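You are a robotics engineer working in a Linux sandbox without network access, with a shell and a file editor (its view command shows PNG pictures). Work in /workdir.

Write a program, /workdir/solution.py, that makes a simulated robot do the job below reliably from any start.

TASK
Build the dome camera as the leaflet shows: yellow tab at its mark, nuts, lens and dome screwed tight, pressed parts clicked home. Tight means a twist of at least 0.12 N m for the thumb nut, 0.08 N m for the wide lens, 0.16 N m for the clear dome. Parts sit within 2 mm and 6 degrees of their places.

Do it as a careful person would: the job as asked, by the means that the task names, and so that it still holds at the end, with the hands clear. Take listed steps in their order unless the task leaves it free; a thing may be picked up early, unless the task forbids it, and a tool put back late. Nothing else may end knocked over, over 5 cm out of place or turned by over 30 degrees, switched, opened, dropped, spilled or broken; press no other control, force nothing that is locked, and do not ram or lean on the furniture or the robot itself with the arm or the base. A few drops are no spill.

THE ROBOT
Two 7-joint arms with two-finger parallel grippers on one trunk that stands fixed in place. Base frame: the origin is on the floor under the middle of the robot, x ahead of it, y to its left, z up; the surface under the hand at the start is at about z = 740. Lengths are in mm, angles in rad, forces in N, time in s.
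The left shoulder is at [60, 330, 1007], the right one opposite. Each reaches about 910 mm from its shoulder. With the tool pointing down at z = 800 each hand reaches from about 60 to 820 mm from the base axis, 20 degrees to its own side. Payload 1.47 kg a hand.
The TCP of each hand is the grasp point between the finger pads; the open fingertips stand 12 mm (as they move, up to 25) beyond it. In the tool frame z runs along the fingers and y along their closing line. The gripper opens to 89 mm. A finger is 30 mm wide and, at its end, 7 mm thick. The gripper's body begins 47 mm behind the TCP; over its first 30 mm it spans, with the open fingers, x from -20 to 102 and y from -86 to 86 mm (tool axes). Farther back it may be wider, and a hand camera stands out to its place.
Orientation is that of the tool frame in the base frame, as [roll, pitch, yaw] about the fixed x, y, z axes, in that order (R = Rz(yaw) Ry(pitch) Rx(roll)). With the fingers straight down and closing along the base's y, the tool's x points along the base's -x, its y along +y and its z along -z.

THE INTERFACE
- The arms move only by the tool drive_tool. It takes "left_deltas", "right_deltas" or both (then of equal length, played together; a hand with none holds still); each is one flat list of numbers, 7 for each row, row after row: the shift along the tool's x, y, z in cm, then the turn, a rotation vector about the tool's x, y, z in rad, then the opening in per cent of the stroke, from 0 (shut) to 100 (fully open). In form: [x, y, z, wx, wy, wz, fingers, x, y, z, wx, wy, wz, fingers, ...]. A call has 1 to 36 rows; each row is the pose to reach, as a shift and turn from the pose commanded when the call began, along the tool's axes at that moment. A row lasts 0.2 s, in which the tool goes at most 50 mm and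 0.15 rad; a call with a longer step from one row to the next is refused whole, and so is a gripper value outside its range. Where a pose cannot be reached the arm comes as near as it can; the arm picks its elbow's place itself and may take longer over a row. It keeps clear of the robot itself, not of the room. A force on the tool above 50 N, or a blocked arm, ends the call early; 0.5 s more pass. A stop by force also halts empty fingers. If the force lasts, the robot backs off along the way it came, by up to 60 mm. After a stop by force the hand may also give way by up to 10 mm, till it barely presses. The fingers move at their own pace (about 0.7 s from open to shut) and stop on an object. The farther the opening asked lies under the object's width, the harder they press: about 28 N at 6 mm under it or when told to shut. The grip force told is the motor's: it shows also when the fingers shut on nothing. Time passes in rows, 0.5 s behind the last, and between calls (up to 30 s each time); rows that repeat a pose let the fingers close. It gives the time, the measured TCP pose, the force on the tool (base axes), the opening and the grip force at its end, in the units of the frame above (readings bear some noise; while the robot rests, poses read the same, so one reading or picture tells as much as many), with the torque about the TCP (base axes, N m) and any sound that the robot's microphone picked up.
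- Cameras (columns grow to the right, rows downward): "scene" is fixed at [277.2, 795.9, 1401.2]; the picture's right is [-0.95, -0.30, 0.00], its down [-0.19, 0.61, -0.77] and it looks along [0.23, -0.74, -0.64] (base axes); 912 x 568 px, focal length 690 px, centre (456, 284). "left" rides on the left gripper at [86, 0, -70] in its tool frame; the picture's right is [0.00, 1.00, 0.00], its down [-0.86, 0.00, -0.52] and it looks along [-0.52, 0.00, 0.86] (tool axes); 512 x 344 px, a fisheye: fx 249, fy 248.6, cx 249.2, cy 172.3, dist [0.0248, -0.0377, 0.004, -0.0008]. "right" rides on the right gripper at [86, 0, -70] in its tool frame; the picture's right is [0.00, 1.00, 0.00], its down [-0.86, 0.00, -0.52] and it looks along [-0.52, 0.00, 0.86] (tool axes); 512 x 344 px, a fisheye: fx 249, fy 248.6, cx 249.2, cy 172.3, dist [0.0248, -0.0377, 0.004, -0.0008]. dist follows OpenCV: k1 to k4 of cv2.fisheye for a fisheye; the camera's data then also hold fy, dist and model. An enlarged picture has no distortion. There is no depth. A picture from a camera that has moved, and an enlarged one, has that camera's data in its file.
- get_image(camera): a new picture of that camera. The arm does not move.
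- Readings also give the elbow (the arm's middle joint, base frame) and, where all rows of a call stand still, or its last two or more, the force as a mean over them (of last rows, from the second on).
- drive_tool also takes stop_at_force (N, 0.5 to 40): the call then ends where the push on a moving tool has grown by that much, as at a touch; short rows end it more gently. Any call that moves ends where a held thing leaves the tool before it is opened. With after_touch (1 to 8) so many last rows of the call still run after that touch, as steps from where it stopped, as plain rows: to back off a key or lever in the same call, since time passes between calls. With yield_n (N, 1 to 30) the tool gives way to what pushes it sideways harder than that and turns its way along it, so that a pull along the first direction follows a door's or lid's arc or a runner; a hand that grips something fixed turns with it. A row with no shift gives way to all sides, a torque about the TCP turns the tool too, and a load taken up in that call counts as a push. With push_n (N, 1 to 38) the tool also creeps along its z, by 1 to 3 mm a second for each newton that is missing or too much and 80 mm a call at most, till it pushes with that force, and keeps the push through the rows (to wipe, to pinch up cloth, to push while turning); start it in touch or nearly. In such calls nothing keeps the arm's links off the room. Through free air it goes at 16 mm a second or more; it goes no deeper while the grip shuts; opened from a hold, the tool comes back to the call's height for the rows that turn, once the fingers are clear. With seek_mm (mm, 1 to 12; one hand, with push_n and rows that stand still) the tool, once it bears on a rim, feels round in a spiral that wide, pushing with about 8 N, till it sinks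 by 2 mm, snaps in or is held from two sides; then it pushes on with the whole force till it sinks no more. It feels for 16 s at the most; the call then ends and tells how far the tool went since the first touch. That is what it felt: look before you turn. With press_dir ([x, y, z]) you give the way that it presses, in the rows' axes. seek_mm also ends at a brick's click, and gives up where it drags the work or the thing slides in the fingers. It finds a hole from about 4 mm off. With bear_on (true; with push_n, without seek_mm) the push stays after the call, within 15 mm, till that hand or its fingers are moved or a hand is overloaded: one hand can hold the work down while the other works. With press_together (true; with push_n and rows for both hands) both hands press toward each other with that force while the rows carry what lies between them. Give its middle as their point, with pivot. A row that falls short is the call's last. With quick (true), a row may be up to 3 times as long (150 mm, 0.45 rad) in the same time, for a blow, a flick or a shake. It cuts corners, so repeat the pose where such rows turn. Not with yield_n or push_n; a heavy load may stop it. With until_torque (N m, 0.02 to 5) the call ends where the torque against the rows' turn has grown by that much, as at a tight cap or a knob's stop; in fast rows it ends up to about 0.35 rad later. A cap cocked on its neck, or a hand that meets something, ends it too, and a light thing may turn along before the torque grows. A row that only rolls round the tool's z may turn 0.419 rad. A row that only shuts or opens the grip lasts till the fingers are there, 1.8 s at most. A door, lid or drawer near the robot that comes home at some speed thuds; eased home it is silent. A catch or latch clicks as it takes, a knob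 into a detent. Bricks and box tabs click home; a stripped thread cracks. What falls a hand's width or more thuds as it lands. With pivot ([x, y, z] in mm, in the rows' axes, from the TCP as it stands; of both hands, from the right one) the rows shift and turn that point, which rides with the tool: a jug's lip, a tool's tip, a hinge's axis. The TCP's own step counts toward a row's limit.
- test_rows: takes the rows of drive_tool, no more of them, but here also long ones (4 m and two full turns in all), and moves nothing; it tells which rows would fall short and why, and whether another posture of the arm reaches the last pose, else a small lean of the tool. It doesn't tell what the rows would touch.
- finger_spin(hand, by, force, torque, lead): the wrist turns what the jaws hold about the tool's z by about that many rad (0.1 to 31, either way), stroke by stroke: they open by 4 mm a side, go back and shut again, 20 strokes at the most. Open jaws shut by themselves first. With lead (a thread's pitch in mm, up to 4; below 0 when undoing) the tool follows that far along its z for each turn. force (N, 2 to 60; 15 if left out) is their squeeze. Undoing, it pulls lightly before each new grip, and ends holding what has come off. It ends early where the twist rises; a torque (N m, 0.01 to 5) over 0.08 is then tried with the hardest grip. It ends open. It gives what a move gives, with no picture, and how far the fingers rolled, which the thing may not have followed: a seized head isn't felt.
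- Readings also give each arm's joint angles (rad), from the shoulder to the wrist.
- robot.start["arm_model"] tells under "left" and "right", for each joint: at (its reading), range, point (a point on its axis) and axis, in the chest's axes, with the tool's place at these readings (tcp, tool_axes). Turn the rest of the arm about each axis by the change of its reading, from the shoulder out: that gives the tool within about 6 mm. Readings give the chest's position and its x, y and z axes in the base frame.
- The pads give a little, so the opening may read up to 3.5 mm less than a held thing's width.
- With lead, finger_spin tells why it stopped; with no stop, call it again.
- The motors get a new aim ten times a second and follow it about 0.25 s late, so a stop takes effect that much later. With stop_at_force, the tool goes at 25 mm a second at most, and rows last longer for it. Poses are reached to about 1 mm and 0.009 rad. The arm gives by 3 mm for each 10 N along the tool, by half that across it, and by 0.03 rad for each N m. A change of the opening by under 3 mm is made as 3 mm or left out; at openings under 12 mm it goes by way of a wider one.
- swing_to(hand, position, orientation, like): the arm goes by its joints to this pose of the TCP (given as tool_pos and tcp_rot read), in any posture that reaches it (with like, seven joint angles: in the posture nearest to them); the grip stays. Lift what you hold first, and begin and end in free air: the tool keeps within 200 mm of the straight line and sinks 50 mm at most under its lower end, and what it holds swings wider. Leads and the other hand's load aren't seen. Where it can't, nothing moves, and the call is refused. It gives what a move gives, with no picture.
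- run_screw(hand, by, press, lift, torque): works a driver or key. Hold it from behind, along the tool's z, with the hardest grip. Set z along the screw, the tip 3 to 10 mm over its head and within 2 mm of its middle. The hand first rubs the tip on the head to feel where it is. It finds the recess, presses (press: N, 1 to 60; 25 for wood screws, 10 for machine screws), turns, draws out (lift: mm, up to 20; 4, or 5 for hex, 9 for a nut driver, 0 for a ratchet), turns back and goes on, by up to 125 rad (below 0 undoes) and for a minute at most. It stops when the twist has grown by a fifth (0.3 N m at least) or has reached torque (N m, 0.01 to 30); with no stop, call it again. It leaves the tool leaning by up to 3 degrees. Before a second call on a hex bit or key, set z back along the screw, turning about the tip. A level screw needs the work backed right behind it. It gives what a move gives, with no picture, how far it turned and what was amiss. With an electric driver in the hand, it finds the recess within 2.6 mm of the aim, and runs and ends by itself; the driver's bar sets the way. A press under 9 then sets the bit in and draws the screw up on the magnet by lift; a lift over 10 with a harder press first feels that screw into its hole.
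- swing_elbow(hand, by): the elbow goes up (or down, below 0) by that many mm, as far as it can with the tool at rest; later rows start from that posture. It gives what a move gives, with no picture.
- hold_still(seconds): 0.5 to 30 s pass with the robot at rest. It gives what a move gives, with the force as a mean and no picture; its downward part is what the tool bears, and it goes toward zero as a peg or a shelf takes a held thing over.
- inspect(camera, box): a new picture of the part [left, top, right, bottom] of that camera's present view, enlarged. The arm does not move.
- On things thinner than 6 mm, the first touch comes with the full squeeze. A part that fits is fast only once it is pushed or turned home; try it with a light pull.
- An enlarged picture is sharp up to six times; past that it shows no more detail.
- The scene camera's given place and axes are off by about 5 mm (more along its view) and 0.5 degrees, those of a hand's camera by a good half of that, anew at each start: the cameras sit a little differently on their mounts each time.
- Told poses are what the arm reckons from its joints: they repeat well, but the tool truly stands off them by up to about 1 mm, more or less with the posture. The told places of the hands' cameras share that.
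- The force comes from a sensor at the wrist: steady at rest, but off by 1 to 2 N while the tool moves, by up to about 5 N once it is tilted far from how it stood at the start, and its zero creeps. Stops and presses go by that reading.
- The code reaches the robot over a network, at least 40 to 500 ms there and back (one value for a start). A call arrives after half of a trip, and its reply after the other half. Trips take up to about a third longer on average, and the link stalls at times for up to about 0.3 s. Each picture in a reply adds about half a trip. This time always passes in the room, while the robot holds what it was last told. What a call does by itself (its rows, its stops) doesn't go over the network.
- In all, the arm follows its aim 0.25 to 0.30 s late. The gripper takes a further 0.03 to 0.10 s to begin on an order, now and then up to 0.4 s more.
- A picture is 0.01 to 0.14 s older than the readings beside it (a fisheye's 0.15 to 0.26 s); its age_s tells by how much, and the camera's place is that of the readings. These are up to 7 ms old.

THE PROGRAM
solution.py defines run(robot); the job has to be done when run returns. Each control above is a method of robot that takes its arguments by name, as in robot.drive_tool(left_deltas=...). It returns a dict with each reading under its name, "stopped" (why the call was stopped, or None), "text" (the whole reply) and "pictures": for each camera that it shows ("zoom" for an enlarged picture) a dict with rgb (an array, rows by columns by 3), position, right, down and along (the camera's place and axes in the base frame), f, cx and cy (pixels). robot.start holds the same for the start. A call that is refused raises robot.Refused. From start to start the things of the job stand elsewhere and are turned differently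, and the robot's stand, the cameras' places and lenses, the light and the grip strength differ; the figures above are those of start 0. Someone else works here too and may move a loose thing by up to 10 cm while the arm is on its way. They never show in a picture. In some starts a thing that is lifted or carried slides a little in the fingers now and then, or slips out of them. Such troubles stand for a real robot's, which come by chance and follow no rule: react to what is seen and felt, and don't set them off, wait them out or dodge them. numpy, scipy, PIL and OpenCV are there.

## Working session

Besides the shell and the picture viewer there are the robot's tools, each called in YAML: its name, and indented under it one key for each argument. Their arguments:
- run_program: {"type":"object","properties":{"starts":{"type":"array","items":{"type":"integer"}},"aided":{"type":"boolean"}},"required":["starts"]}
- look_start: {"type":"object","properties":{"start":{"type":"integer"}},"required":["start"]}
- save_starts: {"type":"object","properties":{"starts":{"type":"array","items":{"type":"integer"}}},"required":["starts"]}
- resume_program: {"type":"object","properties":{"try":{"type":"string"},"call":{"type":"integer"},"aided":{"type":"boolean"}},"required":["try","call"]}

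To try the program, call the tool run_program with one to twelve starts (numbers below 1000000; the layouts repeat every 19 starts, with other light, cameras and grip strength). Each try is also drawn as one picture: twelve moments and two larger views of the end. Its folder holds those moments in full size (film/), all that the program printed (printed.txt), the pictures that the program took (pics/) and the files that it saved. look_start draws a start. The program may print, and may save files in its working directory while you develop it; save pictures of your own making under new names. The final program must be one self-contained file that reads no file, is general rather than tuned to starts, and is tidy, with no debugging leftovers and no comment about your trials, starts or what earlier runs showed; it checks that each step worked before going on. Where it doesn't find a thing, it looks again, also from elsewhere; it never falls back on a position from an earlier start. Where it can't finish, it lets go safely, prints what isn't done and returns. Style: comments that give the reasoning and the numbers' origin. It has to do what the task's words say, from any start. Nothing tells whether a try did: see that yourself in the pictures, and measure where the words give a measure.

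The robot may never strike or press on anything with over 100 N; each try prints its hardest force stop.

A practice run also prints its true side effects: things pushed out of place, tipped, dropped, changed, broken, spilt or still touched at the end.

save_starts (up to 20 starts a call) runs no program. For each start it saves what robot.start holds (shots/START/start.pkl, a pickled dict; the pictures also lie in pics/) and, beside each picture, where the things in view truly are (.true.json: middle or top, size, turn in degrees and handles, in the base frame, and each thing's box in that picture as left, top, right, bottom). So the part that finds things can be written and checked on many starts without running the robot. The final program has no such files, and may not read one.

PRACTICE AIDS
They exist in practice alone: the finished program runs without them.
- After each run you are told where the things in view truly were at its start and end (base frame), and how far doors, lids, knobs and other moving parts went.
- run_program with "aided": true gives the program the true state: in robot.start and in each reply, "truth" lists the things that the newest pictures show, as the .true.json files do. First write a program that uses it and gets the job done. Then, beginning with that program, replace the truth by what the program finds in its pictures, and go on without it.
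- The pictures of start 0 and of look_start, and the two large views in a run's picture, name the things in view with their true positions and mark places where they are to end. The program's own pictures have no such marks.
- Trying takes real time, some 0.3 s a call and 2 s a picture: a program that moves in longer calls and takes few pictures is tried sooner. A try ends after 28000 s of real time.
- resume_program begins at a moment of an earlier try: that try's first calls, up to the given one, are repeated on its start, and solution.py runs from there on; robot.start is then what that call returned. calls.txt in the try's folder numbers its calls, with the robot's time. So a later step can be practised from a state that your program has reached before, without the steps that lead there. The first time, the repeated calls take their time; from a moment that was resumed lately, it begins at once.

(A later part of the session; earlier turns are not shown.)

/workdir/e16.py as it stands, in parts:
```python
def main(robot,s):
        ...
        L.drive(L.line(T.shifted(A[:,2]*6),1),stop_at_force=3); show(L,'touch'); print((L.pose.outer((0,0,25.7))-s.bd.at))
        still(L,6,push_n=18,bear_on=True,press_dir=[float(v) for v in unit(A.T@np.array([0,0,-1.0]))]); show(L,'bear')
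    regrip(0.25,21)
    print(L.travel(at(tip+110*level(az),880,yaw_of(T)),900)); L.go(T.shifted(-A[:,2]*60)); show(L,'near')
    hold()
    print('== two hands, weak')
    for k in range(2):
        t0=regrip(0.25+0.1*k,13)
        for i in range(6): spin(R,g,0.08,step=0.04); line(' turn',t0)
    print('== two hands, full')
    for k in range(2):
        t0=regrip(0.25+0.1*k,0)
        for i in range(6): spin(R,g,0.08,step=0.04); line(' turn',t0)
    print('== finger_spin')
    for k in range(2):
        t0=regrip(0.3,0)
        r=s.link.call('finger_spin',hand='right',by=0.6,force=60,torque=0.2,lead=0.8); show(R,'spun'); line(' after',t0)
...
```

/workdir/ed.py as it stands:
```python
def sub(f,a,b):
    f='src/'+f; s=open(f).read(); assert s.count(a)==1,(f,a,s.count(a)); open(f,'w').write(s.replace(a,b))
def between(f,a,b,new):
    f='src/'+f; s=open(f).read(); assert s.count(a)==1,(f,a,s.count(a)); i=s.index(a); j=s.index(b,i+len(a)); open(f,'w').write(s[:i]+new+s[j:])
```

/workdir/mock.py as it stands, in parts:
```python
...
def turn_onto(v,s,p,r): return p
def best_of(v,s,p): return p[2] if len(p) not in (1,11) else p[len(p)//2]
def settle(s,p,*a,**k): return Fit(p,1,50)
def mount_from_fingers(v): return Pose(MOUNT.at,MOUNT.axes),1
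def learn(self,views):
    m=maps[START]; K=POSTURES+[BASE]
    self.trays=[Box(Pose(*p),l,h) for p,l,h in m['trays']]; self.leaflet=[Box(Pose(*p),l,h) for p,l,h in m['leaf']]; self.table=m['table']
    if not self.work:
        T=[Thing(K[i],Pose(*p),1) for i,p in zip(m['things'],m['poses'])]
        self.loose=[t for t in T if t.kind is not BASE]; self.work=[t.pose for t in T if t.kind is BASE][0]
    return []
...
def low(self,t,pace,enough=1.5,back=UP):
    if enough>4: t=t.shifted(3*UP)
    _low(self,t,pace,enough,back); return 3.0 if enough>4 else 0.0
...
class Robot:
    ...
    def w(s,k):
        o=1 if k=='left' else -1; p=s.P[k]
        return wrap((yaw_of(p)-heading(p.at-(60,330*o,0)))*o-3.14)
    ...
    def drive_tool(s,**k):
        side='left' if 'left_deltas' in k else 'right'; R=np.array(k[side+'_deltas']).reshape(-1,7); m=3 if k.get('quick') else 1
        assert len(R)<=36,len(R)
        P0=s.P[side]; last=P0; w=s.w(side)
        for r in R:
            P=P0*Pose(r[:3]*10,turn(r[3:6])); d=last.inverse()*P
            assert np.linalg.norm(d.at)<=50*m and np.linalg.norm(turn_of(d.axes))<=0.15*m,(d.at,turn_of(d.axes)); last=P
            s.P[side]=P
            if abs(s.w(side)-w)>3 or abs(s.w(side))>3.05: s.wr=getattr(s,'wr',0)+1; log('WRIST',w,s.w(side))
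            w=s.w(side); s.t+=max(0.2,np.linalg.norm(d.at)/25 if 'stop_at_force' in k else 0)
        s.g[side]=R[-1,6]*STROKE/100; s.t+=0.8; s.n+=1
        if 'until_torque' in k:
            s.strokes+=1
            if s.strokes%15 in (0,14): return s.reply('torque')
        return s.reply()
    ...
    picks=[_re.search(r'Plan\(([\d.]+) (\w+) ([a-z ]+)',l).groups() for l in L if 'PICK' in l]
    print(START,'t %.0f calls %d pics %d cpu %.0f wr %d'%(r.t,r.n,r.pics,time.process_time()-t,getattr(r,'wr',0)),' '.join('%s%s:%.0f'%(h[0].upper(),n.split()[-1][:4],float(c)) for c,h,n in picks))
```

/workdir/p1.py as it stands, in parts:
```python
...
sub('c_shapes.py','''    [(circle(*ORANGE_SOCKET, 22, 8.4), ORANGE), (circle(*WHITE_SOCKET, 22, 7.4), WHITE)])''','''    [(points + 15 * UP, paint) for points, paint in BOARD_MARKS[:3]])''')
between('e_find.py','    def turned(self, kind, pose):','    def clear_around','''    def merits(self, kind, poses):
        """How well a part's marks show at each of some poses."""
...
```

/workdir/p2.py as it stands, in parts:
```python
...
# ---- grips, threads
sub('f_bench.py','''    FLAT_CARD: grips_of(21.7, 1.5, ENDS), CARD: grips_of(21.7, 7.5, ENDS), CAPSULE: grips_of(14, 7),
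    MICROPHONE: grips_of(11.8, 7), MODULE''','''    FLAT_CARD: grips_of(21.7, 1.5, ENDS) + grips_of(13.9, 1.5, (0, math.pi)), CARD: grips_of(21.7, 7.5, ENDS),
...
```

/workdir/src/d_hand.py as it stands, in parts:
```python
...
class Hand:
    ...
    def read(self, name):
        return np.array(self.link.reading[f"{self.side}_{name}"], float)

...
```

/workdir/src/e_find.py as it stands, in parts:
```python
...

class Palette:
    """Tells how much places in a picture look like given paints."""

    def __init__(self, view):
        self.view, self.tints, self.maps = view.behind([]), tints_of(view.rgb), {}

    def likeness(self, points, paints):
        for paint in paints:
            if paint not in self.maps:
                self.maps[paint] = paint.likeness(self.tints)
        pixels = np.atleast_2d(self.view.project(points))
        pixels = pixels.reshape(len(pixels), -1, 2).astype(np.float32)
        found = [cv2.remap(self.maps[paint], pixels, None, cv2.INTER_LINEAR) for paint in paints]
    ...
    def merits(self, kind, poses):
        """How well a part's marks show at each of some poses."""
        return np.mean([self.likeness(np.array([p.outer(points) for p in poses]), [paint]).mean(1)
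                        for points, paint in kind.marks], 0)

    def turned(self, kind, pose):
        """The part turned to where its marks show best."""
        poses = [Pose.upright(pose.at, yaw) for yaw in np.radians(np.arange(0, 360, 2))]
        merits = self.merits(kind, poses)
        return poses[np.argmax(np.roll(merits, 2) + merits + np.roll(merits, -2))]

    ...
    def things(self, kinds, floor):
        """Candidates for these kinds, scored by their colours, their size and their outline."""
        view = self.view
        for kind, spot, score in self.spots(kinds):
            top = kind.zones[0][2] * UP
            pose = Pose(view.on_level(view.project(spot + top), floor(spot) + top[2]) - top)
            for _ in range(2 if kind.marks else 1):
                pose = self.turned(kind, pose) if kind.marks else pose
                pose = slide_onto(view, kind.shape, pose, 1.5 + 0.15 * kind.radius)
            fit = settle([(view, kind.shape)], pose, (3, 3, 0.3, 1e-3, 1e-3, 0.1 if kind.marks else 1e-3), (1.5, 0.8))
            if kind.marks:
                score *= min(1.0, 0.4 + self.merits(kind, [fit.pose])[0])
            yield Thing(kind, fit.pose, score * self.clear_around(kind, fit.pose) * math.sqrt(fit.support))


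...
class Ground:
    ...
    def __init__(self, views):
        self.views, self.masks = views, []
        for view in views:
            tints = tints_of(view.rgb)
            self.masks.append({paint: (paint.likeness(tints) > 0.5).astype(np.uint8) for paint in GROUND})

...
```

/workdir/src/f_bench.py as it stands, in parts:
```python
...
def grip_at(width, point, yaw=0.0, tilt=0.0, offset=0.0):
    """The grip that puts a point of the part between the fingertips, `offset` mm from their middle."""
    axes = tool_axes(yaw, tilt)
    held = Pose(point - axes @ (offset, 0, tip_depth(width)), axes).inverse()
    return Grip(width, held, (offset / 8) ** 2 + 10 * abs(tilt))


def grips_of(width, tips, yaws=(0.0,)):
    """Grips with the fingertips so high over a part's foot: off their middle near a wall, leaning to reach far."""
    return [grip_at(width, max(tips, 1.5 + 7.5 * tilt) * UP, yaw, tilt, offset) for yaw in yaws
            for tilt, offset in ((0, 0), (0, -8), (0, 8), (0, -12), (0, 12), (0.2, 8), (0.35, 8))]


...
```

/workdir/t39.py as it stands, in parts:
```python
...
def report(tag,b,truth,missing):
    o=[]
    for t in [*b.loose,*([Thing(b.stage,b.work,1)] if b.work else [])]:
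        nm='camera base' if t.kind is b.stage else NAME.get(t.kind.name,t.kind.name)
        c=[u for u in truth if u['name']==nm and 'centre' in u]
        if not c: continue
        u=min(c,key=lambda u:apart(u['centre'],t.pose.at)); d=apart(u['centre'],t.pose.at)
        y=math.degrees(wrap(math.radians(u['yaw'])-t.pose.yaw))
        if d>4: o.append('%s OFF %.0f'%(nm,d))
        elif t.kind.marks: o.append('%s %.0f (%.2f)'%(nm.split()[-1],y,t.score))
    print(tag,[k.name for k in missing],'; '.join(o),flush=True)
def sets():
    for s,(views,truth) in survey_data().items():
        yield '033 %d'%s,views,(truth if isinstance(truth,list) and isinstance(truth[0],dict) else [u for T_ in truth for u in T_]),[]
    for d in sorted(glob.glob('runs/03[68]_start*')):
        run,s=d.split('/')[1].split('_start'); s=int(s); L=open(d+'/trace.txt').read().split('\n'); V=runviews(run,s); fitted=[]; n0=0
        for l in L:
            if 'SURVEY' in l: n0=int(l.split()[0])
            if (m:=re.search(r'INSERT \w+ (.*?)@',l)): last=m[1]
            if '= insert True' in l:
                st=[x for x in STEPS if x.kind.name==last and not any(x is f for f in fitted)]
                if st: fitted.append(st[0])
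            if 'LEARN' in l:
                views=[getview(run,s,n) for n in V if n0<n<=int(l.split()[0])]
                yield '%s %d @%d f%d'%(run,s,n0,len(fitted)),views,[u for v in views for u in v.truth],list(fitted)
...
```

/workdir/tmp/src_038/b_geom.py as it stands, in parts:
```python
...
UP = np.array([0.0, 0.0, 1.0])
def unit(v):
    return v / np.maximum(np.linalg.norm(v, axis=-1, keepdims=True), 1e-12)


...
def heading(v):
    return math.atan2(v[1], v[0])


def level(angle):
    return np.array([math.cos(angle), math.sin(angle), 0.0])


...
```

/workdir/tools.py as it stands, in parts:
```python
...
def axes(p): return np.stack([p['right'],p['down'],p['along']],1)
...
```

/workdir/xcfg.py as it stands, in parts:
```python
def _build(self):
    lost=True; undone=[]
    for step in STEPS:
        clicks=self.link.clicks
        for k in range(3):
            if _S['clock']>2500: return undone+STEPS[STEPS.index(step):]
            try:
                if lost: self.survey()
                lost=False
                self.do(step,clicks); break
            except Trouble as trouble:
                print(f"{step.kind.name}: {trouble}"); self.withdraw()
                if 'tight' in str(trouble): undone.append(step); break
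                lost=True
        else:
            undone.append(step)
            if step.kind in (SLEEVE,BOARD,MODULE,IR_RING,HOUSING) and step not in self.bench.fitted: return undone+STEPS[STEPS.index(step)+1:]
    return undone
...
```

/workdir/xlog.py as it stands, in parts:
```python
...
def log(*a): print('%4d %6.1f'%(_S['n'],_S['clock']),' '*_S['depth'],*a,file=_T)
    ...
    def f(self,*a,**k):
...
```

```bash
cd /workdir && pkill -f t39.py; python3 - <<'E'
from ed import *
sub('e_find.py',"min(1.0, 0.4 + self.merits","min(1.0, 0.6 + self.merits")
s=open('xcfg.py').read()
s=s.replace('range(3)','range(6)').replace('>2500','>3600').replace("                lost=True\n","                lost=not isinstance(trouble,ChangeOfPlan)\n").replace("if 'tight' in str(trouble): undone.append(step); break","if 'tight' in str(trouble) and k: undone.append(step); break")
open('xcfg.py','w').write(s)
s=open('mock.py').read()
s=s.replace("def learn(self,views):","class Palette:\n    def __init__(s,v): pass\n    def turned(s,k,p): return p\n    def merits(s,k,p): return np.zeros(len(p))\ndef learn(self,views):")
s=s.replace("def best_of(v,s,p): return p[2] if len(p) not in (1,11) else p[len(p)//2]","def best_of(v,s,p): return p[0] if len(p)==4 else p[2] if len(p) not in (1,11) else p[len(p)//2]")
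s=s.replace("if s.strokes%15 in (0,14)","if s.strokes%15 in (0,14,13,12)")
open('mock.py','w').write(s)
s=open('t39.py').read()
s=s.replace("            if 'LEARN' in l:\n","            if 'LEARN' in l and (n0==0 or len(fitted) in (8,13,14)) and not (run=='036' and s in (39,41) and n0):\n")
s=s.replace("    print(tag,","    low=min(b.loose,key=lambda t:t.score); o.append('lowest %s %.2f'%(low.kind.name,low.score))\n    print(tag,")
open('t39.py','w').write(s)
E
cat xcfg.py; (python3 t39.py 0 > tmp/o0.txt 2>&1; python3 t39.py 1 > tmp/o1.txt 2>&1 ) & timeout 500 python3 mock.py 20 21 22 29 30 31 2>&1 | cut -c1-330
```

```text
def _build(self):
    lost=True; undone=[]
    for step in STEPS:
        clicks=self.link.clicks
        for k in range(6):
            if _S['clock']>3600: return undone+STEPS[STEPS.index(step):]
            try:
                if lost: self.survey()
                lost=False
                self.do(step,clicks); break
            except Trouble as trouble:
                print(f"{step.kind.name}: {trouble}"); self.withdraw()
                if 'tight' in str(trouble) and k: undone.append(step); break
                lost=not isinstance(trouble,ChangeOfPlan)
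        else:
            undone.append(step)
            if step.kind in (SLEEVE,BOARD,MODULE,IR_RING,HOUSING) and step not in self.bench.fitted: return undone+STEPS[STEPS.index(step)+1:]
    return undone
Builder.build=_build
The dome camera is built.
20 t 1635 calls 765 pics 151 cpu 25 wr 0 Lslee:21 Lslee:21 Rslee:21 Lboar:0 Lboar:0 Lnut:1 Lboar:1 Lnut:13 Lboar:0 Lnut:1 Lcard:1 Lcard:0 Lcard:22 Rcaps:6 Rcaps:9 Lmicr:10 Lmodu:15 Rring:0 Rlens:0 Rseal:89 Rhous:0 Lline:1 Rdome:0
The dome camera is built.
21 t 1599 calls 751 pics 150 cpu 26 wr 0 Rslee:21 Lslee:21 Lslee:23 Lboar:0 Lboar:0 Lnut:1 Lboar:1 Lnut:13 Lboar:0 Lnut:1 Lcard:0 Lcard:0 Rcard:22 Lcaps:8 Lmicr:17 Lmodu:1 Rring:0 Rlens:4 Rseal:89 Rhous:0 Rline:1 Rdome:0
The dome camera is built.
22 t 1581 calls 743 pics 150 cpu 28 wr 0 Lslee:21 Lslee:21 Rslee:23 Lboar:0 Lboar:0 Lnut:1 Lboar:1 Lnut:13 Lboar:0 Lnut:1 Lcard:0 Lcard:0 Lcard:22 Lcaps:8 Lmicr:10 Lmodu:0 Rring:0 Rlens:0 Lseal:89 Rhous:0 Rline:1 Rdome:0
The dome camera is built.
29 t 1590 calls 745 pics 150 cpu 32 wr 0 Rslee:21 Lslee:21 Lslee:21 Lboar:0 Lboar:0 Lnut:1 Lboar:1 Lnut:13 Lboar:0 Lnut:1 Rcard:1 Lcard:0 Lcard:22 Lcaps:9 Lmicr:14 Lmodu:13 Rring:0 Rlens:1 Rseal:96 Rhous:0 Rline:1 Rdome:0
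The dome camera is built.
30 t 1615 calls 750 pics 150 cpu 35 wr 0 Lslee:21 Lslee:21 Lslee:21 Lboar:1 Lboar:0 Lnut:1 Lboar:1 Lnut:13 Lboar:0 Lnut:3 Lcard:2 Rcard:0 Rcard:22 Lcaps:8 Lmicr:10 Lmodu:1 Lring:0 Rlens:0 Rseal:98 Rhous:0 Lline:1 Rdome:0
The dome camera is built.
31 t 1607 calls 756 pics 151 cpu 29 wr 0 Lslee:21 Lslee:21 Lslee:21 Lboar:18 Lboar:1 Lnut:1 Lboar:1 Lnut:13 Lboar:0 Lnut:1 Lcard:12 Lcard:0 Lcard:22 Lcaps:8 Lmicr:10 Lmodu:0 Rring:0 Rlens:0 Rseal:91 Rhous:0 Lline:1 Rdome:31 Ldome:0
```

```bash
cd /workdir && python3 - <<'E'
s=open('mock.py').read()
s=s.replace("            w=s.w(side); s.t+=","            sh=np.array([60,330*(1 if side=='left' else -1),1007.]); out=level(heading(P.at-sh)); al=P.axes[:,2]; W=P.at-247*al-76*unit(out-(out@al)*al)-sh\n            if np.linalg.norm(W)>640 or W@out<110: s.far=getattr(s,'far',[])+['%d:%s%.0f/%.0f'%(_S['n'],side[0],np.linalg.norm(W),W@out)]; log('REACH',P.at,al,np.linalg.norm(W),W@out)\n            w=s.w(side); s.t+=")
s=s.replace("for c,h,n in picks))","for c,h,n in picks)); print('   reach',list({f.split(':')[0]:f for f in getattr(r,'far',[])}.values()))")
open('mock.py','w').write(s)
E
timeout 560 python3 mock.py 20 22 31 32 33 34 35 36 37 2>&1 | grep -v "is built" | cut -c1-330; grep -A3 "Plan.*light seal" tmp/mock/trace2[02].txt | cut -c1-200
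```

```text
20 t 1635 calls 765 pics 151 cpu 31 wr 0 Lslee:21 Lslee:21 Rslee:21 Lboar:0 Lboar:0 Lnut:1 Lboar:1 Lnut:13 Lboar:0 Lnut:1 Lcard:1 Lcard:0 Lcard:22 Rcaps:6 Rcaps:9 Lmicr:10 Lmodu:15 Rring:0 Rlens:0 Rseal:89 Rhous:0 Lline:1 Rdome:0
   reach []
22 t 1581 calls 743 pics 150 cpu 27 wr 0 Lslee:21 Lslee:21 Rslee:23 Lboar:0 Lboar:0 Lnut:1 Lboar:1 Lnut:13 Lboar:0 Lnut:1 Lcard:0 Lcard:0 Lcard:22 Lcaps:8 Lmicr:10 Lmodu:0 Rring:0 Rlens:0 Lseal:89 Rhous:0 Rline:1 Rdome:0
   reach []
31 t 1607 calls 756 pics 151 cpu 30 wr 0 Lslee:21 Lslee:21 Lslee:21 Lboar:18 Lboar:1 Lnut:1 Lboar:1 Lnut:13 Lboar:0 Lnut:1 Lcard:12 Lcard:0 Lcard:22 Lcaps:8 Lmicr:10 Lmodu:0 Rring:0 Rlens:0 Rseal:91 Rhous:0 Lline:1 Rdome:31 Ldome:0
   reach ['2644:r647/643', '2645:r647/643']
32 t 1593 calls 742 pics 150 cpu 27 wr 0 Lslee:21 Lslee:21 Lslee:24 Lboar:1 Lboar:1 Lnut:1 Lboar:1 Lnut:13 Lboar:0 Lnut:2 Rcard:0 Lcard:0 Lcard:22 Lcaps:8 Lmicr:10 Lmodu:0 Rring:0 Rlens:0 Rseal:98 Rhous:0 Rline:1 Rdome:0
   reach []
33 t 1627 calls 761 pics 151 cpu 27 wr 0 Rbase:0 Lslee:21 Rslee:21 Lslee:21 Lboar:0 Rboar:0 Rnut:1 Lboar:0 Lnut:13 Lboar:0 Lnut:1 Rcard:1 Lcard:0 Lcard:22 Lcaps:8 Lmicr:16 Lmodu:15 Rring:1 Rlens:0 Rseal:91 Rhous:0 Rline:1 Rdome:0
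   reach []
34 t 1611 calls 757 pics 151 cpu 27 wr 0 Lbase:0 Rslee:21 Lslee:21 Lslee:22 Lboar:0 Lboar:0 Lnut:1 Lboar:1 Lnut:13 Lboar:0 Lnut:1 Lcard:52 Lcard:0 Lcard:22 Rcaps:8 Lmicr:10 Lmodu:1 Rring:0 Rlens:0 Rseal:90 Rhous:0 Rline:1 Rdome:0
   reach []
35 t 1648 calls 768 pics 152 cpu 30 wr 0 Lbase:0 Lslee:21 Lslee:21 Lslee:21 Lboar:0 Lboar:1 Lnut:1 Lboar:1 Lnut:13 Rboar:1 Rnut:2 Lcard:0 Rcard:0 Rcard:23 Lcaps:8 Lmicr:7 Lmicr:10 Lmodu:23 Rring:0 Rlens:0 Rseal:89 Rhous:0 Rline:1 Rdome:1
   reach []
36 t 1624 calls 758 pics 150 cpu 27 wr 0 Lslee:21 Lslee:21 Lslee:21 Lboar:1 Lboar:1 Lnut:1 Lboar:1 Lnut:13 Lboar:0 Lnut:1 Lcard:1 Rcard:0 Rcard:22 Lcaps:9 Lmicr:15 Rmodu:0 Lring:0 Rlens:0 Rseal:88 Rhous:0 Rline:1 Rdome:31
   reach []
37 t 1591 calls 746 pics 150 cpu 34 wr 0 Rslee:21 Lslee:21 Lslee:21 Lboar:1 Lboar:0 Lnut:1 Lboar:1 Lnut:13 Lboar:0 Lnut:1 Lcard:0 Rcard:0 Rcard:22 Lcaps:9 Lmicr:10 Lmodu:0 Rring:0 Rlens:0 Lseal:89 Rhous:0 Rline:1 Rdome:0
   reach []
tmp/mock/trace20.txt: 722 1310.0   PICK Plan(89.2 right light seal[ 411. -246.  740.] y2.62 held[-19.25  17.    28.59] lean0.79 -> (array([570. , -40. , 800.5]), -1.76))
tmp/mock/trace20.txt- 723 1314.2    . R 11 [ 413.69 -227.86  827.  ] y2.62 l0.79 w0.81 s0.00 g10.4/0 [0 0 0]   
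tmp/mock/trace20.txt- 724 1314.2     FIT light seal view 724 [ 410.91 -245.89  740.  ] yaw 150.0 lean 0.000 sup 1.00 n 50 moved [ 0.    0.   -0.27] 0.0 
tmp/mock/trace20.txt- 724 1314.2    CLOSE_ON right [ 413.69 -227.86  773.83] y-30.0 2.400
--
tmp/mock/trace22.txt:1617 1254.4   PICK Plan(89.2 left light seal[429. -76. 740.] y1.57 held[-19.25  17.    28.59] lean0.79 -> (array([560. , -50. , 800.5]), 1.63))
tmp/mock/trace22.txt-1618 1259.2    . R 14 [ 380. -380.  980.] y2.24 l0.00 w0.74 s0.00 g38.0/0 [0 0 0]   
tmp/mock/trace22.txt-1619 1265.6    . L 28 [445.75 -69.11 827.  ] y1.57 l0.79 w-0.77 s0.00 g10.4/0 [0 0 0]   
tmp/mock/trace22.txt-1620 1265.6     FIT light seal view 1620 [428.75 -75.71 740.  ] yaw 90.0 lean 0.000 sup 1.00 n 50 moved [0.   0.   0.02] 0.0 
```

```bash
cd /workdir && grep -B8 -A8 "REACH" tmp/mock/trace31.txt | cut -c1-190 | head -50; cat tmp/o0.txt | cut -c1-170
```

```text
2640 1457.6    . L 5 [602.4   42.73 842.34] y1.21 l0.00 w-1.44 s0.00 g44.0/0 [0 0 0]   
2641 1457.6     FIT base with its housing view 2641 [590.  10. 740.] yaw 84.2 lean 0.000 sup 1.00 n 50 moved [0. 0. 0.] 0.0 
2642 1457.6    FIT dome liner view 2642 [590.   10.  780.8] yaw 84.2 lean 0.000 sup 1.00 n 50 moved [ 0.   0.  -0.2] 0.0 
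2642 1457.6   = find_fitted [ 0.   0.  -0.2] y-0.0
2642 1457.6  DO clear dome@[ 0  0 37] 0
2642 1457.6   RELAY Plan(31.3 right clear dome[784. -79. 740.] y0.79 held[ 9.41  0.   25.31] lean0.35 -> (array([530., -90., 740.]), 1.05))
2642 1457.6    PICK Plan(31.3 right clear dome[784. -79. 740.] y0.79 held[ 9.41  0.   25.31] lean0.35 -> (array([530., -90., 740.]), 1.05))
2643 1462.4     . L 14 [380. 380. 980.] y2.43 l0.00 w-0.87 s0.00 g44.0/0 [0 0 0]   
2644 1462.4     REACH [784.56 -78.99 827.  ] [ 0.1   0.33 -0.94] 646.9073135747734 642.6273994081049
2644 1462.4     REACH [784.56 -78.99 827.  ] [ 0.1   0.33 -0.94] 646.9073135747734 642.6273994081049
2644 1466.2     . R 15 [784.56 -78.99 827.  ] y1.28 l0.35 w2.20 s0.00 g67.0/0 [0 0 0]   
2645 1466.2     REACH [784.56 -78.99 827.  ] [ 0.1   0.33 -0.94] 646.9073135747734 642.627399408105
2645 1468.6     . R 8 [784.56 -78.99 827.  ] y0.79 l0.35 w2.69 s0.00 g67.0/0 [0 0 0]   
2646 1468.6      FIT clear dome view 2646 [784.44 -79.11 740.  ] yaw 45.0 lean 0.000 sup 1.00 n 50 moved [ 0.    0.   -0.09] 0.0 
2646 1468.6     CLOSE_ON right [784.56 -78.99 767.01] y-135.0 59
2647 1470.4      . R 2 [784.56 -78.99 827.  ] y0.79 l0.35 w2.69 s0.00 g67.0/0 [0 0 0]   
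2647 1470.4      LOWER [784.56 -78.99 767.01] y-135.0 5
2648 1473.8       . R 13 [784.56 -78.99 767.01] y0.79 l0.35 w2.69 s0.00 g67.0/0 [0 0 0] stop_=4  
2648 1473.8      = lower 0.000
2649 1474.8      . R 1 [784.56 -78.99 767.01] y0.79 l0.35 w2.69 s0.00 g0.0/0 [0 0 0]   
033 20 [] card -0 (0.75); board 0 (0.66); module 4 (0.51); base -1 (1.00); lowest night module 0.51
033 22 [] card -0 (0.69); module 1 (0.68); board 0 (0.74); base -0 (1.00); lowest spacer sleeve 0.61
033 30 [] card 0 (0.69); module -0 (0.71); board 0 (0.75); base 0 (1.00); lowest spacer sleeve 0.61
033 32 [] card -0 (0.85); board -0 (0.70); module 2 (0.67); base 0 (1.00); lowest spacer sleeve 0.50
033 34 [] card 0 (0.72); module 2 (0.70); board -0 (0.72); base -0 (1.00); lowest spacer sleeve 0.62
033 36 [] card -0 (0.70); board -0 (0.66); module 1 (0.61); base 0 (1.00); lowest spacer sleeve 0.57
036 39 @0 f0 [] card -1 (0.78); board 0 (0.68); module 5 (0.53); base -0 (1.00); lowest night module 0.53
036 41 @0 f0 [] card -0 (0.68); module 1 (0.70); board 0 (0.72); base -1 (1.00); lowest spacer sleeve 0.63
036 43 @0 f0 [] card -1 (0.76); module 1 (0.69); board -0 (0.66); base -1 (1.00); lowest wide lens 0.46
036 43 @927 f13 [] base 1 (1.00); lowest clear dome 0.67
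036 45 @0 f0 [] module -1 (0.66); board -1 (0.71); radio card OFF 5; base -0 (1.00); lowest spacer sleeve 0.61
036 45 @1340 f13 [] base 0 (1.00); lowest dome liner 0.62
036 46 @0 f0 [] card -0 (0.77); module 2 (0.58); board -1 (0.71); base -0 (1.00); lowest night module 0.58
038 47 @1275 f14 [] card 1 (0.71); lowest clear dome 0.65
038 48 @982 f13 [] base 0 (1.00); lowest clear dome 0.62
038 48 @1102 f13 [] base 2 (1.00); lowest clear dome 0.62
038 49 @1130 f13 [] base -1 (1.00); lowest dome liner 0.65
038 50 @963 f14 [] base -3 (1.00); lowest clear dome 0.63
038 51 @816 f13 [] base -0 (1.00); lowest dome liner 0.65
038 51 @935 f13 [] base 0 (1.00); lowest dome liner 0.64
038 53 @0 f0 [] card -0 (0.71); board -0 (0.72); module 3 (0.66); base -0 (1.00); lowest spacer sleeve 0.57
```

```bash
cd /workdir && python3 - <<'E'
from ed import *
sub('f_bench.py','''    return [grip_at(width, max(tips, 1.5 + 7.5 * tilt) * UP, yaw, tilt, offset) for yaw in yaws
            for tilt, offset in ((0, 0), (0, -8), (0, 8), (0, -12), (0, 12), (0.2, 8), (0.35, 8))]''','''    ways = [(0, 0), *[(way * tilt, way * offset) for way in (1, -1)
                      for tilt, offset in ((0, 8), (0, 12), (0.2, 8), (0.35, 8))]]
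    return [grip_at(width, max(tips, 1.5 + 7.5 * abs(tilt)) * UP, yaw, tilt, offset)
            for yaw in yaws for tilt, offset in ways]''')
E
grep -l "left the tool" runs/0*/trace.txt; for f in $(grep -l "left the tool" runs/0*/trace.txt); do echo $f; grep -B4 "left the tool" $f | grep -v "LOWER\|= lower\|TROUBLE" | sed 's/  */ /g' | cut -c1-200; done
```

```text
runs/036_start42/trace.txt
runs/036_start43/trace.txt
runs/036_start44/trace.txt
runs/036_start45/trace.txt
runs/036_start46/trace.txt
runs/038_start47/trace.txt
runs/038_start48/trace.txt
runs/038_start49/trace.txt
runs/038_start50/trace.txt
runs/038_start51/trace.txt
runs/038_start52/trace.txt
runs/038_start53/trace.txt
runs/038_start54/trace.txt
runs/036_start42/trace.txt
 961 2056.9 . R 3 [584. -64.3 826.8] y-2.97 l0.04 w0.56 s0.26 g35.5/10 [-0.5 -1. 45. ] 
 962 2058.5 . R 3 [584. -64.7 826.7] y-2.97 l0.04 w0.56 s0.26 g35.5/11 [-0.2 -0.1 46. ] 
 963 2060.0 . R 3 [584. -64.6 826.7] y-2.97 l0.05 w0.56 s0.26 g35.5/11 [ 0.6 -0.2 45.9] 
 964 2061.5 . R 3 [584. -64.4 826.7] y-2.97 l0.05 w0.56 s0.26 g35.8/12 [-0.2 -0.7 47.4] 
 965 2063.1 . R 3 [586.1 -64.8 829.7] y-2.97 l0.01 w0.54 s0.24 g31.7/0 [0. 0.6 0. ] STOP row 3: the held thing left the tool 
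--
 997 2123.3 . R 3 [586.2 -64.2 798.6] y3.04 l0.01 w0.78 s0.22 g57.6/13 [-3.8 -2.9 24.8] 
 998 2125.6 . R 3 [586. -63.8 799.6] y3.05 l0.02 w0.79 s0.22 g54.1/16 [-0.5 -0.5 25.7] 
 999 2127.7 . R 3 [586. -64.7 797.4] y3.05 l0.02 w0.78 s0.22 g61.1/0 [ 3. 0.9 21. ] 
1000 2130.2 . R 3 [586.1 -64.9 793.5] y3.04 l0.03 w0.78 s0.22 g68.8/12 [ 1.6 -0.1 24.6] heard: snap
1001 2131.8 . R 3 [586.4 -63.3 799.1] y3.05 l0.00 w0.78 s0.21 g60.2/0 [0.1 0.4 0. ] STOP row 3: the held thing left the tool 
runs/036_start43/trace.txt
 742 1523.2 . R 10 [498.7 95.4 784.9] y-2.38 l0.01 w0.04 s0.03 g22.0/0 [0.2 0.3 0. ] stop_=4 
 743 1524.4 . R 1 [498.8 95.5 784.6] y-2.38 l0.01 w0.04 s0.03 g14.8/28 [0.3 0.1 0. ] 
 744 1527.2 . R 23 [490.9 37.7 833. ] y-1.70 l0.00 w-0.66 s0.07 g0.0/23 [ 0.3 0.2 -0.3] STOP row 10: the held thing left the tool 
--
 844 1710.1 . R 3 [442.4 -78.7 818.9] y-3.10 l0.01 w0.71 s0.17 g28.9/2 [-0.4 -0.7 16. ] 
 845 1712.0 . R 3 [442.5 -78.4 819. ] y-3.10 l0.01 w0.72 s0.18 g26.0/3 [-1.1 -0.8 21.6] 
 846 1713.4 . R 3 [442.5 -78.3 818.9] y-3.10 l0.01 w0.72 s0.18 g26.4/4 [-1.4 -1.2 26.8] 
 847 1714.8 . R 3 [442.1 -78.5 818. ] y-3.10 l0.02 w0.72 s0.18 g26.8/4 [-2.1 -1.3 31.4] heard: snap
 848 1716.2 . R 3 [441.4 -79.3 819.6] y-3.10 l0.00 w0.71 s0.17 g28.3/0 [ 0. 0.1 -0.5] STOP row 3: the held thing left the tool 
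--
1015 2038.3 . R 3 [440.8 -79.4 827.2] y-2.05 l0.02 w-0.81 s-0.30 g34.8/7 [-1.8 -1.7 32. ] 
1016 2039.7 . R 3 [440.7 -79.4 827. ] y-2.05 l0.02 w-0.81 s-0.30 g35.2/9 [-2.4 -1.4 38. ] 
1017 2041.2 . R 3 [440.5 -79.2 826.6] y-2.05 l0.03 w-0.81 s-0.31 g36.0/11 [-2.7 -1.5 43.9] 
1018 2042.6 . R 3 [440.4 -79.1 826.4] y-2.05 l0.03 w-0.81 s-0.31 g36.8/13 [-2.4 -1. 47.8] 
1019 2043.9 . R 3 [441.5 -79.3 830.3] y-2.05 l0.00 w-0.81 s-0.30 g32.0/0 [ 0.1 -0.1 -0.2] STOP row 3: the held thing left the tool 
--
1050 2096.2 . R 3 [441.6 -79. 798.2] y-2.84 l0.00 w-0.00 s-0.29 g58.8/3 [-1.1 -1.5 11.9] 
1051 2098.3 . R 3 [442.4 -78.9 799.2] y-2.85 l0.01 w0.01 s-0.28 g55.2/0 [ 1.5 0.4 12.7] 
1052 2100.4 . R 3 [442.5 -79.4 796. ] y-2.85 l0.01 w-0.01 s-0.29 g64.0/10 [-1.5 -2.2 21.8] 
1053 2102.3 . R 3 [442.1 -79.6 797.6] y-2.85 l0.01 w-0.00 s-0.29 g56.0/0 [ 0.1 -0.3 20.3] heard: snap
1054 2103.6 . R 3 [441. -79.2 799.5] y-2.85 l0.00 w0.02 s-0.27 g58.0/0 [ 0. -0.2 -0.1] STOP row 3: the held thing left the tool 
--
1083 2150.1 . R 3 [441.2 -79.4 829.3] y1.60 l0.00 w1.98 s-0.15 g34.5/1 [-1. -0.8 5.6] 
1084 2151.5 . R 3 [441.2 -79.4 829.3] y1.60 l0.01 w1.98 s-0.15 g34.5/1 [-0.9 -1.7 11.1] 
1085 2153.4 . R 3 [440.7 -79.2 829. ] y1.60 l0.00 w1.98 s-0.15 g34.8/2 [-3.2 -1.6 18.3] 
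1086 2155.4 . R 3 [440. -79.3 829.5] y1.60 l0.01 w1.98 s-0.15 g31.2/0 [-2.3 -0.9 21.5] 
1087 2156.8 . R 3 [440.1 -79.6 829.2] y1.60 l0.01 w1.98 s-0.15 g35.6/0 [-0.9 -0.7 3.2] STOP row 1: the held thing left the tool 
--
1158 2275.6 . R 3 [441. -78.9 829.2] y-0.26 l0.01 w-2.24 s0.06 g34.1/0 [ 0.2 -0.2 6.2] 
1159 2277.0 . R 3 [441.1 -78.8 829.1] y-0.26 l0.00 w-2.24 s0.06 g34.5/1 [-2. -1.1 11.9] 
1160 2279.2 . R 3 [441. -79.4 828.2] y-0.26 l0.01 w-2.23 s0.07 g38.7/4 [-1.4 -0.9 15.8] 
1161 2280.4 . R 3 [440.9 -79.3 829.2] y-0.26 l0.00 w-2.24 s0.06 g34.8/0 [-0.5 0.2 2.9] STOP row 2: the held thing left the tool 
runs/036_start44/trace.txt
 55 117.5 . R 13 [517.3 1.7 769.6] y2.88 l0.00 w1.12 s0.23 g20.3/0 [-0.6 -0.3 -0.2] stop_=4 
 56 118.8 . R 1 [517.4 1.6 769.7] y2.88 l0.00 w1.12 s0.23 g12.3/28 [-0.4 -0.1 -0.4] 
 57 121.3 . R 11 [ 501.6 -107.3 806.8] y2.57 l0.01 w1.19 s0.15 g0.0/22 [ 0. 0. -0.3] STOP row 10: the held thing left the tool 
runs/036_start45/trace.txt
1191 1981.0 . R 3 [525.5 26.6 819.3] y-1.82 l0.01 w-0.45 s0.21 g28.4/1 [-1.4 0. 12.2] 
1192 1982.1 . R 3 [525.4 26.7 819.2] y-1.82 l0.01 w-0.45 s0.21 g28.7/2 [-2.1 -1.1 16.5] 
1193 1983.8 . R 3 [525.5 26.7 819.3] y-1.82 l0.02 w-0.45 s0.21 g26.4/3 [-2.4 -1.1 19.8] 
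1194 1985.0 . R 3 [525.2 26.4 818. ] y-1.82 l0.02 w-0.45 s0.22 g26.7/4 [-2.3 -1.3 23. ] heard: snap
1195 1986.1 . R 3 [526.1 26.7 819.6] y-1.82 l0.01 w-0.46 s0.21 g28.4/0 [-1.2 0. -0.4] STOP row 3: the held thing left the tool 
--
1335 2253.5 . R 11 [ 469.2 -323.9 781.3] y-3.14 l0.79 w-0.93 s-0.95 g9.9/0 [-1.9 0.8 0.8] stop_=4 
1336 2254.5 . R 1 [ 469.2 -323.6 781.2] y-3.14 l0.79 w-0.94 s-0.95 g2.3/24 [-1.7 0.6 0.6] 
1337 2255.9 . R 22 [ 468.7 -321.6 851.2] y-3.14 l0.79 w-0.99 s-1.00 g0.0/22 [-2. 1.1 0.8] STOP row 6: the held thing left the tool 
--
1516 2516.0 . L 3 [526.1 28.2 826.9] y0.29 l0.04 w-2.14 s0.14 g34.5/8 [-1.5 1.9 37.5] 
1517 2517.1 . L 3 [526. 28.7 826.9] y0.29 l0.04 w-2.14 s0.14 g34.8/10 [ 0.3 1. 41.1] 
1518 2518.3 . L 3 [525.9 28.8 826.8] y0.29 l0.05 w-2.14 s0.14 g35.1/11 [-0.4 1.1 44. ] 
1519 2520.0 . L 3 [525.9 28.5 826.8] y0.29 l0.05 w-2.14 s0.14 g34.8/12 [-0.7 1.7 47.1] 
1520 2521.2 . L 3 [528.1 26.5 831.2] y0.29 l0.00 w-2.14 s0.13 g31.9/0 [ 0.8 -0.6 -0.1] STOP row 3: the held thing left the tool 
runs/036_start46/trace.txt
 910 1633.5 . L 3 [578.1 42.9 819.4] y1.77 l0.02 w-0.89 s-0.02 g26.5/4 [-2. 1.5 22.6] 
 911 1634.7 . L 3 [577.9 42.9 819.2] y1.77 l0.03 w-0.89 s-0.02 g26.5/4 [-2.1 1.2 26.3] 
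 912 1636.0 . L 3 [577.5 42.8 819. ] y1.77 l0.04 w-0.89 s-0.02 g26.8/4 [-1.8 2. 29.4] 
 913 1637.2 . L 3 [576.9 43.3 818. ] y1.77 l0.04 w-0.89 s-0.02 g27.2/6 [-2.3 1.7 32. ] heard: snap
 914 1638.6 . L 3 [578.2 42.9 819.5] y1.77 l0.00 w-0.89 s-0.02 g28.0/0 [-0.1 0.7 -0.6] STOP row 3: the held thing left the tool 
--
1073 1918.2 . R 3 [571.2 44.7 826.3] y-2.86 l0.04 w0.35 s0.01 g34.0/9 [-2. -1.4 36. ] 
1074 1919.4 . R 3 [571.2 44.4 826.2] y-2.86 l0.05 w0.35 s0.01 g34.5/10 [-2.5 -1.5 39.7] 
1075 1921.1 . R 3 [571.1 44.5 826.2] y-2.86 l0.05 w0.35 s0.01 g34.5/12 [-2.4 -0.7 43.4] 
1076 1922.8 . R 3 [570.7 44.5 827.8] y-2.85 l0.05 w0.36 s0.01 g30.0/5 [-4.9 -1.3 6.7] STOP row 3: the arm was blocked 
1077 1923.6 . R 3 [571.7 45. 833.6] y-2.86 l0.03 w0.35 s0.01 g30.8/0 [-1.1 0.7 -1.3] STOP row 2: the held thing left the tool 
--
1107 1969.8 . R 3 [571.8 45.7 797.9] y1.61 l0.01 w2.02 s-0.14 g59.2/4 [-0.9 1. 10.3] 
1108 1971.6 . R 3 [571.8 46.2 798.1] y1.61 l0.01 w2.02 s-0.14 g56.5/5 [-3. -0.5 15.6] 
1109 1972.8 . R 3 [571.6 46.2 797.9] y1.61 l0.02 w2.02 s-0.14 g56.8/6 [-3.3 -0.2 18.3] 
1110 1974.1 . R 3 [570.7 46. 796.6] y1.62 l0.02 w2.02 s-0.14 g57.2/6 [-2.9 0.4 20.8] heard: snap
1111 1975.3 . R 3 [572.6 45.6 798. ] y1.61 l0.00 w2.03 s-0.13 g57.5/0 [-1.2 0.4 -0.8] STOP row 3: the held thing left the tool 
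--
1150 2033.7 . R 3 [568.8 43.6 828. ] y-1.00 l0.04 w-1.41 s0.10 g36.0/15 [-2.8 -0.4 39.2] 
1151 2034.9 . R 3 [568.7 43.5 827.9] y-1.00 l0.04 w-1.41 s0.10 g36.5/15 [-3.7 -1.8 43.1] 
1152 2036.1 . R 3 [568.5 43.4 827.7] y-1.00 l0.05 w-1.41 s0.10 g36.8/16 [-3.3 -1.2 45.1] 
1153 2037.8 . R 3 [569.5 43.9 829.6] y-1.01 l0.05 w-1.41 s0.10 g29.5/2 [-0.8 0.2 4.1] STOP row 3: the arm was blocked (hand on something outside) 
1154 2038.6 . R 3 [569.3 43.8 831.4] y-1.00 l0.02 w-1.41 s0.09 g34.5/0 [-1.5 0.5 -0.5] STOP row 1: the held thing left the tool 
runs/038_start47/trace.txt
 329 621.1 . L 12 [431.9 169.4 776.2] y-1.83 l0.01 w1.64 s-0.08 g22.8/0 [-0.9 0.3 0.3] stop_=4 
 330 622.6 . L 1 [431.8 169.5 776.3] y-1.83 l0.01 w1.62 s-0.09 g15.1/28 [-0.7 0.2 0.5] 
 331 625.1 . L 20 [458.4 94.7 823.7] y-1.91 l0.01 w1.71 s-0.05 g0.0/22 [-0.8 0.2 0.5] STOP row 8: the held thing left the tool 
--
1328 2547.6 . R 3 [ 516.9 -104.2 800.1] y-0.26 l0.00 w-2.44 s-0.02 g57.1/1 [-1.3 -0.2 5.2] 
1329 2549.0 . R 3 [ 517.1 -103.9 799.8] y-0.26 l0.00 w-2.44 s-0.02 g57.6/2 [-1.6 -0.2 9.3] 
1330 2550.3 . R 3 [ 517.5 -103.8 799.6] y-0.26 l0.00 w-2.44 s-0.02 g58.3/3 [-1.4 -0.7 13.7] 
1331 2552.2 . R 3 [ 516.6 -105. 797.8] y-0.26 l0.01 w-2.44 s-0.01 g60.5/6 [-2.4 -0.9 16.8] heard: snap
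1332 2553.4 . R 3 [ 516.8 -104.1 799.8] y-0.26 l0.01 w-2.44 s-0.02 g54.7/0 [-1.6 -0.1 1.2] STOP row 3: the held thing left the tool 
runs/038_start48/trace.txt
1169 2184.7 . R 3 [562.2 27.5 798.9] y-2.42 l0.01 w0.01 s0.11 g55.4/4 [ 0.4 0. 16. ] 
1170 2185.9 . R 3 [562.3 27.4 798.8] y-2.42 l0.02 w0.01 s0.11 g56.2/6 [ 0.7 0.8 18.8] 
1171 2187.2 . R 3 [562.1 27.3 798.1] y-2.42 l0.02 w0.01 s0.11 g56.9/7 [ 0.1 0.5 22.5] 
1172 2189.2 . R 3 [562.4 26.9 798.4] y-2.42 l0.02 w0.01 s0.11 g53.6/14 [-0.6 -0.5 28.2] heard: snap
1173 2190.4 . R 3 [562.1 26.8 798. ] y-2.42 l0.00 w0.01 s0.11 g58.0/0 [0.8 0.5 0. ] STOP row 3: the held thing left the tool 
runs/038_start49/trace.txt
1241 2428.2 . R 3 [506.1 86.1 799. ] y-2.19 l0.02 w-0.16 s0.04 g56.1/4 [-1. -0.2 17. ] 
1242 2429.5 . R 3 [506. 86.4 798.5] y-2.19 l0.02 w-0.16 s0.04 g56.7/7 [-2.4 -1.9 22. ] 
1243 2430.8 . R 3 [505.8 86.3 798.4] y-2.19 l0.02 w-0.16 s0.04 g57.3/7 [-1.3 -0.3 23.4] 
1244 2432.7 . R 3 [506.4 85.7 797.6] y-2.19 l0.02 w-0.17 s0.03 g57.3/0 [-0.5 -0.2 24.5] heard: snap
1245 2433.9 . R 3 [506.7 85.1 798.4] y-2.19 l0.00 w-0.17 s0.04 g57.9/0 [-0.6 -0.4 0.8] STOP row 3: the held thing left the tool 
runs/038_start50/trace.txt
 958 1872.9 . R 6 [ 669.1 -356.2 804.1] y2.09 l0.00 w1.00 s-0.01 g61.9/0 [ 0. -0.2 0.2] stop_=4 
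 959 1874.6 . R 1 [ 669.2 -356.2 804.3] y2.09 l0.00 w1.00 s-0.01 g54.1/27 [-0.3 -0.3 0.2] 
 960 1877.1 . R 26 [ 648.7 -293.4 875.3] y2.18 l0.00 w1.03 s0.00 g0.0/15 [-0.1 -0.1 0.2] STOP row 8: the held thing left the tool 
--
1035 2019.4 . R 3 [581.7 24.1 799.2] y2.91 l0.01 w0.89 s0.06 g55.1/5 [-0.9 -1.4 13. ] 
1036 2020.7 . R 3 [581.7 24.2 799. ] y2.91 l0.01 w0.89 s0.06 g55.8/5 [-1. -2.1 16.9] 
1037 2022.0 . R 3 [581.6 24.1 798.5] y2.91 l0.01 w0.89 s0.06 g56.1/6 [-2.3 -2.1 20.2] 
1038 2023.3 . R 3 [581.2 23.4 797.5] y2.91 l0.01 w0.88 s0.06 g56.4/8 [ 0. -1.5 21.4] heard: snap
1039 2024.6 . R 3 [581.2 24.3 798. ] y2.91 l0.00 w0.88 s0.06 g57.5/0 [-0.3 -0.8 0.1] STOP row 3: the held thing left the tool 
runs/038_start51/trace.txt
 999 1875.5 . R 3 [560.5 -61.4 797.8] y1.21 l0.01 w2.33 s-0.09 g60.5/4 [-1.2 0.9 12.8] 
1000 1877.3 . R 3 [560. -61.2 798.5] y1.21 l0.01 w2.33 s-0.09 g57.6/5 [-1.1 1.1 17.8] 
1001 1878.5 . R 3 [559.7 -61.2 798.3] y1.21 l0.01 w2.33 s-0.09 g58.1/7 [-0.5 1.4 20.9] 
1002 1880.3 . R 3 [559.3 -61.1 796.1] y1.21 l0.02 w2.33 s-0.09 g61.9/14 [-2.7 -0.1 26.5] heard: snap
1003 1881.8 . R 3 [560.9 -61.1 798.7] y1.21 l0.01 w2.34 s-0.08 g58.3/0 [1.1 1.3 0. ] STOP row 3: the held thing left the tool 
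runs/038_start52/trace.txt
 907 1809.8 . R 3 [606.7 2.4 830.1] y-2.58 l0.01 w-0.02 s-0.00 g33.3/0 [ 0.2 -2.3 3.2] 
 908 1811.2 . R 3 [606.6 2.6 829.7] y-2.58 l0.01 w-0.02 s-0.00 g33.7/2 [ 0.8 -1.7 6.2] 
 909 1812.5 . R 3 [606.6 2.6 829.6] y-2.58 l0.01 w-0.02 s-0.00 g33.7/2 [ 1. -1. 8.7] 
 910 1813.9 . R 3 [606.5 2.6 829.2] y-2.58 l0.02 w-0.02 s-0.01 g34.0/3 [-0.2 -1.3 12.7] 
 911 1815.2 . R 3 [606.9 2.9 829.9] y-2.58 l0.00 w-0.02 s-0.00 g33.3/0 [ 0.2 -2.3 -0.1] STOP row 3: the held thing left the tool 
runs/038_start53/trace.txt
 845 1867.3 . R 3 [544.6 -45.4 819.1] y-2.71 l0.01 w0.11 s0.01 g28.4/1 [-0.3 -1.1 9.3] 
 846 1868.8 . R 3 [544.7 -45.4 818.9] y-2.71 l0.01 w0.11 s0.01 g28.8/2 [-1.2 -0.5 13.4] 
 847 1870.3 . R 3 [544.4 -45.5 818.9] y-2.71 l0.02 w0.11 s0.01 g28.8/2 [ 0.1 -0.6 16.9] 
 848 1872.4 . R 3 [544.3 -46.2 818. ] y-2.71 l0.02 w0.11 s0.01 g27.6/2 [ 0.6 -0.6 19.4] heard: snap
 849 1873.9 . R 3 [544.1 -45. 819.3] y-2.71 l0.01 w0.11 s0.01 g29.2/0 [0.3 0.1 0.2] STOP row 3: the held thing left the tool 
--
 962 2133.7 . R 3 [543.2 -45.9 827.8] y-2.66 l0.00 w0.05 s0.00 g33.2/0 [0.1 0.2 5.2] 
 963 2135.2 . R 3 [543.3 -46.2 827.5] y-2.66 l0.01 w0.05 s0.01 g33.6/2 [ 0. -0.1 9.1] 
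 964 2136.8 . R 3 [543.2 -46.3 827.1] y-2.66 l0.01 w0.05 s0.01 g34.0/3 [-1. -0.4 13.3] 
 965 2138.3 . R 3 [543.3 -46. 828.1] y-2.66 l0.00 w0.05 s0.00 g32.8/0 [0. 0.8 2.1] STOP row 3: the held thing left the tool 
--
 993 2192.9 . R 3 [544.4 -46.3 798.4] y-2.92 l0.01 w0.30 s-0.00 g59.2/2 [-0.4 -0.1 9.4] 
 994 2194.9 . R 3 [544.6 -45.7 798.6] y-2.92 l0.01 w0.31 s-0.00 g56.4/3 [-1.2 -0.7 14.6] 
 995 2196.4 . R 3 [544.5 -45.8 798.4] y-2.92 l0.01 w0.31 s-0.00 g56.8/4 [-0.3 -0.3 17.4] 
 996 2198.0 . R 3 [544. -46. 797.3] y-2.92 l0.01 w0.31 s-0.00 g57.6/6 [-1.1 -0.2 20.6] heard: snap
 997 2199.4 . R 3 [544. -46.4 799.1] y-2.92 l0.00 w0.31 s-0.00 g58.4/0 [0.5 0.2 1. ] STOP row 3: the held thing left the tool 
--
1027 2255.0 . L 3 [544.6 -45.1 828.9] y-1.87 l0.00 w1.90 s-0.03 g36.4/1 [-0.3 0.4 4.4] 
1028 2256.6 . L 3 [544.4 -45. 828.9] y-1.87 l0.01 w1.90 s-0.03 g36.4/0 [-0.2 0.8 7.6] 
1029 2258.1 . L 3 [544.2 -44.8 828.9] y-1.87 l0.01 w1.90 s-0.03 g36.8/2 [0. 0.2 9.5] 
1030 2260.5 . L 3 [543.5 -44.5 829.6] y-1.87 l0.01 w1.90 s-0.03 g28.8/7 [-2.1 2.3 17.8] 
1031 2261.9 . L 3 [544.3 -44.6 829.1] y-1.87 l0.00 w1.90 s-0.03 g36.4/0 [-0.3 0.5 0.3] STOP row 3: the held thing left the tool 
runs/038_start54/trace.txt
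 554 892.0 . L 1 [598.1 -17.1 789.5] y-2.57 l0.00 w1.04 s-0.10 g0.0/22 [0. 0.3 0.3] 
 554 892.0 WITHDRAW
 555 892.8 . L 1 [598.1 -17.1 789.4] y-2.57 l0.00 w1.04 s-0.09 g0.0/22 [0. 0.1 0.5] 
 556 893.7 . L 5 [598.2 -17.7 815.4] y-2.57 l0.00 w1.05 s-0.09 g0.0/22 [-0.2 0.7 0.5] STOP row 3: the held thing left the tool 
```

```bash
cd /workdir && grep -H "END" runs/03[5-8]*/trace.txt | sed 's/runs.//; s/.trace.txt//' | awk '{printf "%s robot %s real %s ratio %.1f cpu %s\n",$1,$3,$6,$6/$3,$8}'; cat tmp/o1.txt | cut -c1-150; pgrep -fa t39
```

```text
035_start23: robot 988.9 real 2390 ratio 2.4 cpu 115
035_start24: robot 1321.1 real 3540 ratio 2.7 cpu 154
035_start25: robot 607.5 real 1608 ratio 2.6 cpu 39
035_start26: robot 735.4 real 1579 ratio 2.1 cpu 92
035_start27: robot 949.1 real 2234 ratio 2.4 cpu 75
035_start28: robot 1103.8 real 2727 ratio 2.5 cpu 110
033 21 [] card -0 (0.80); module -1 (0.71); board -1 (0.72); base 0 (1.00); lowest spacer sleeve 0.56
033 29 [] card -1 (0.74); module 1 (0.68); board 0 (0.60); base -0 (1.00); lowest board 0.60
033 31 [] card 0 (0.74); module 2 (0.63); round board OFF 5; base -1 (1.00); lowest board 0.33
awk: cmd. line:1: (FILENAME=- FNR=7) fatal: division by zero attempted
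```

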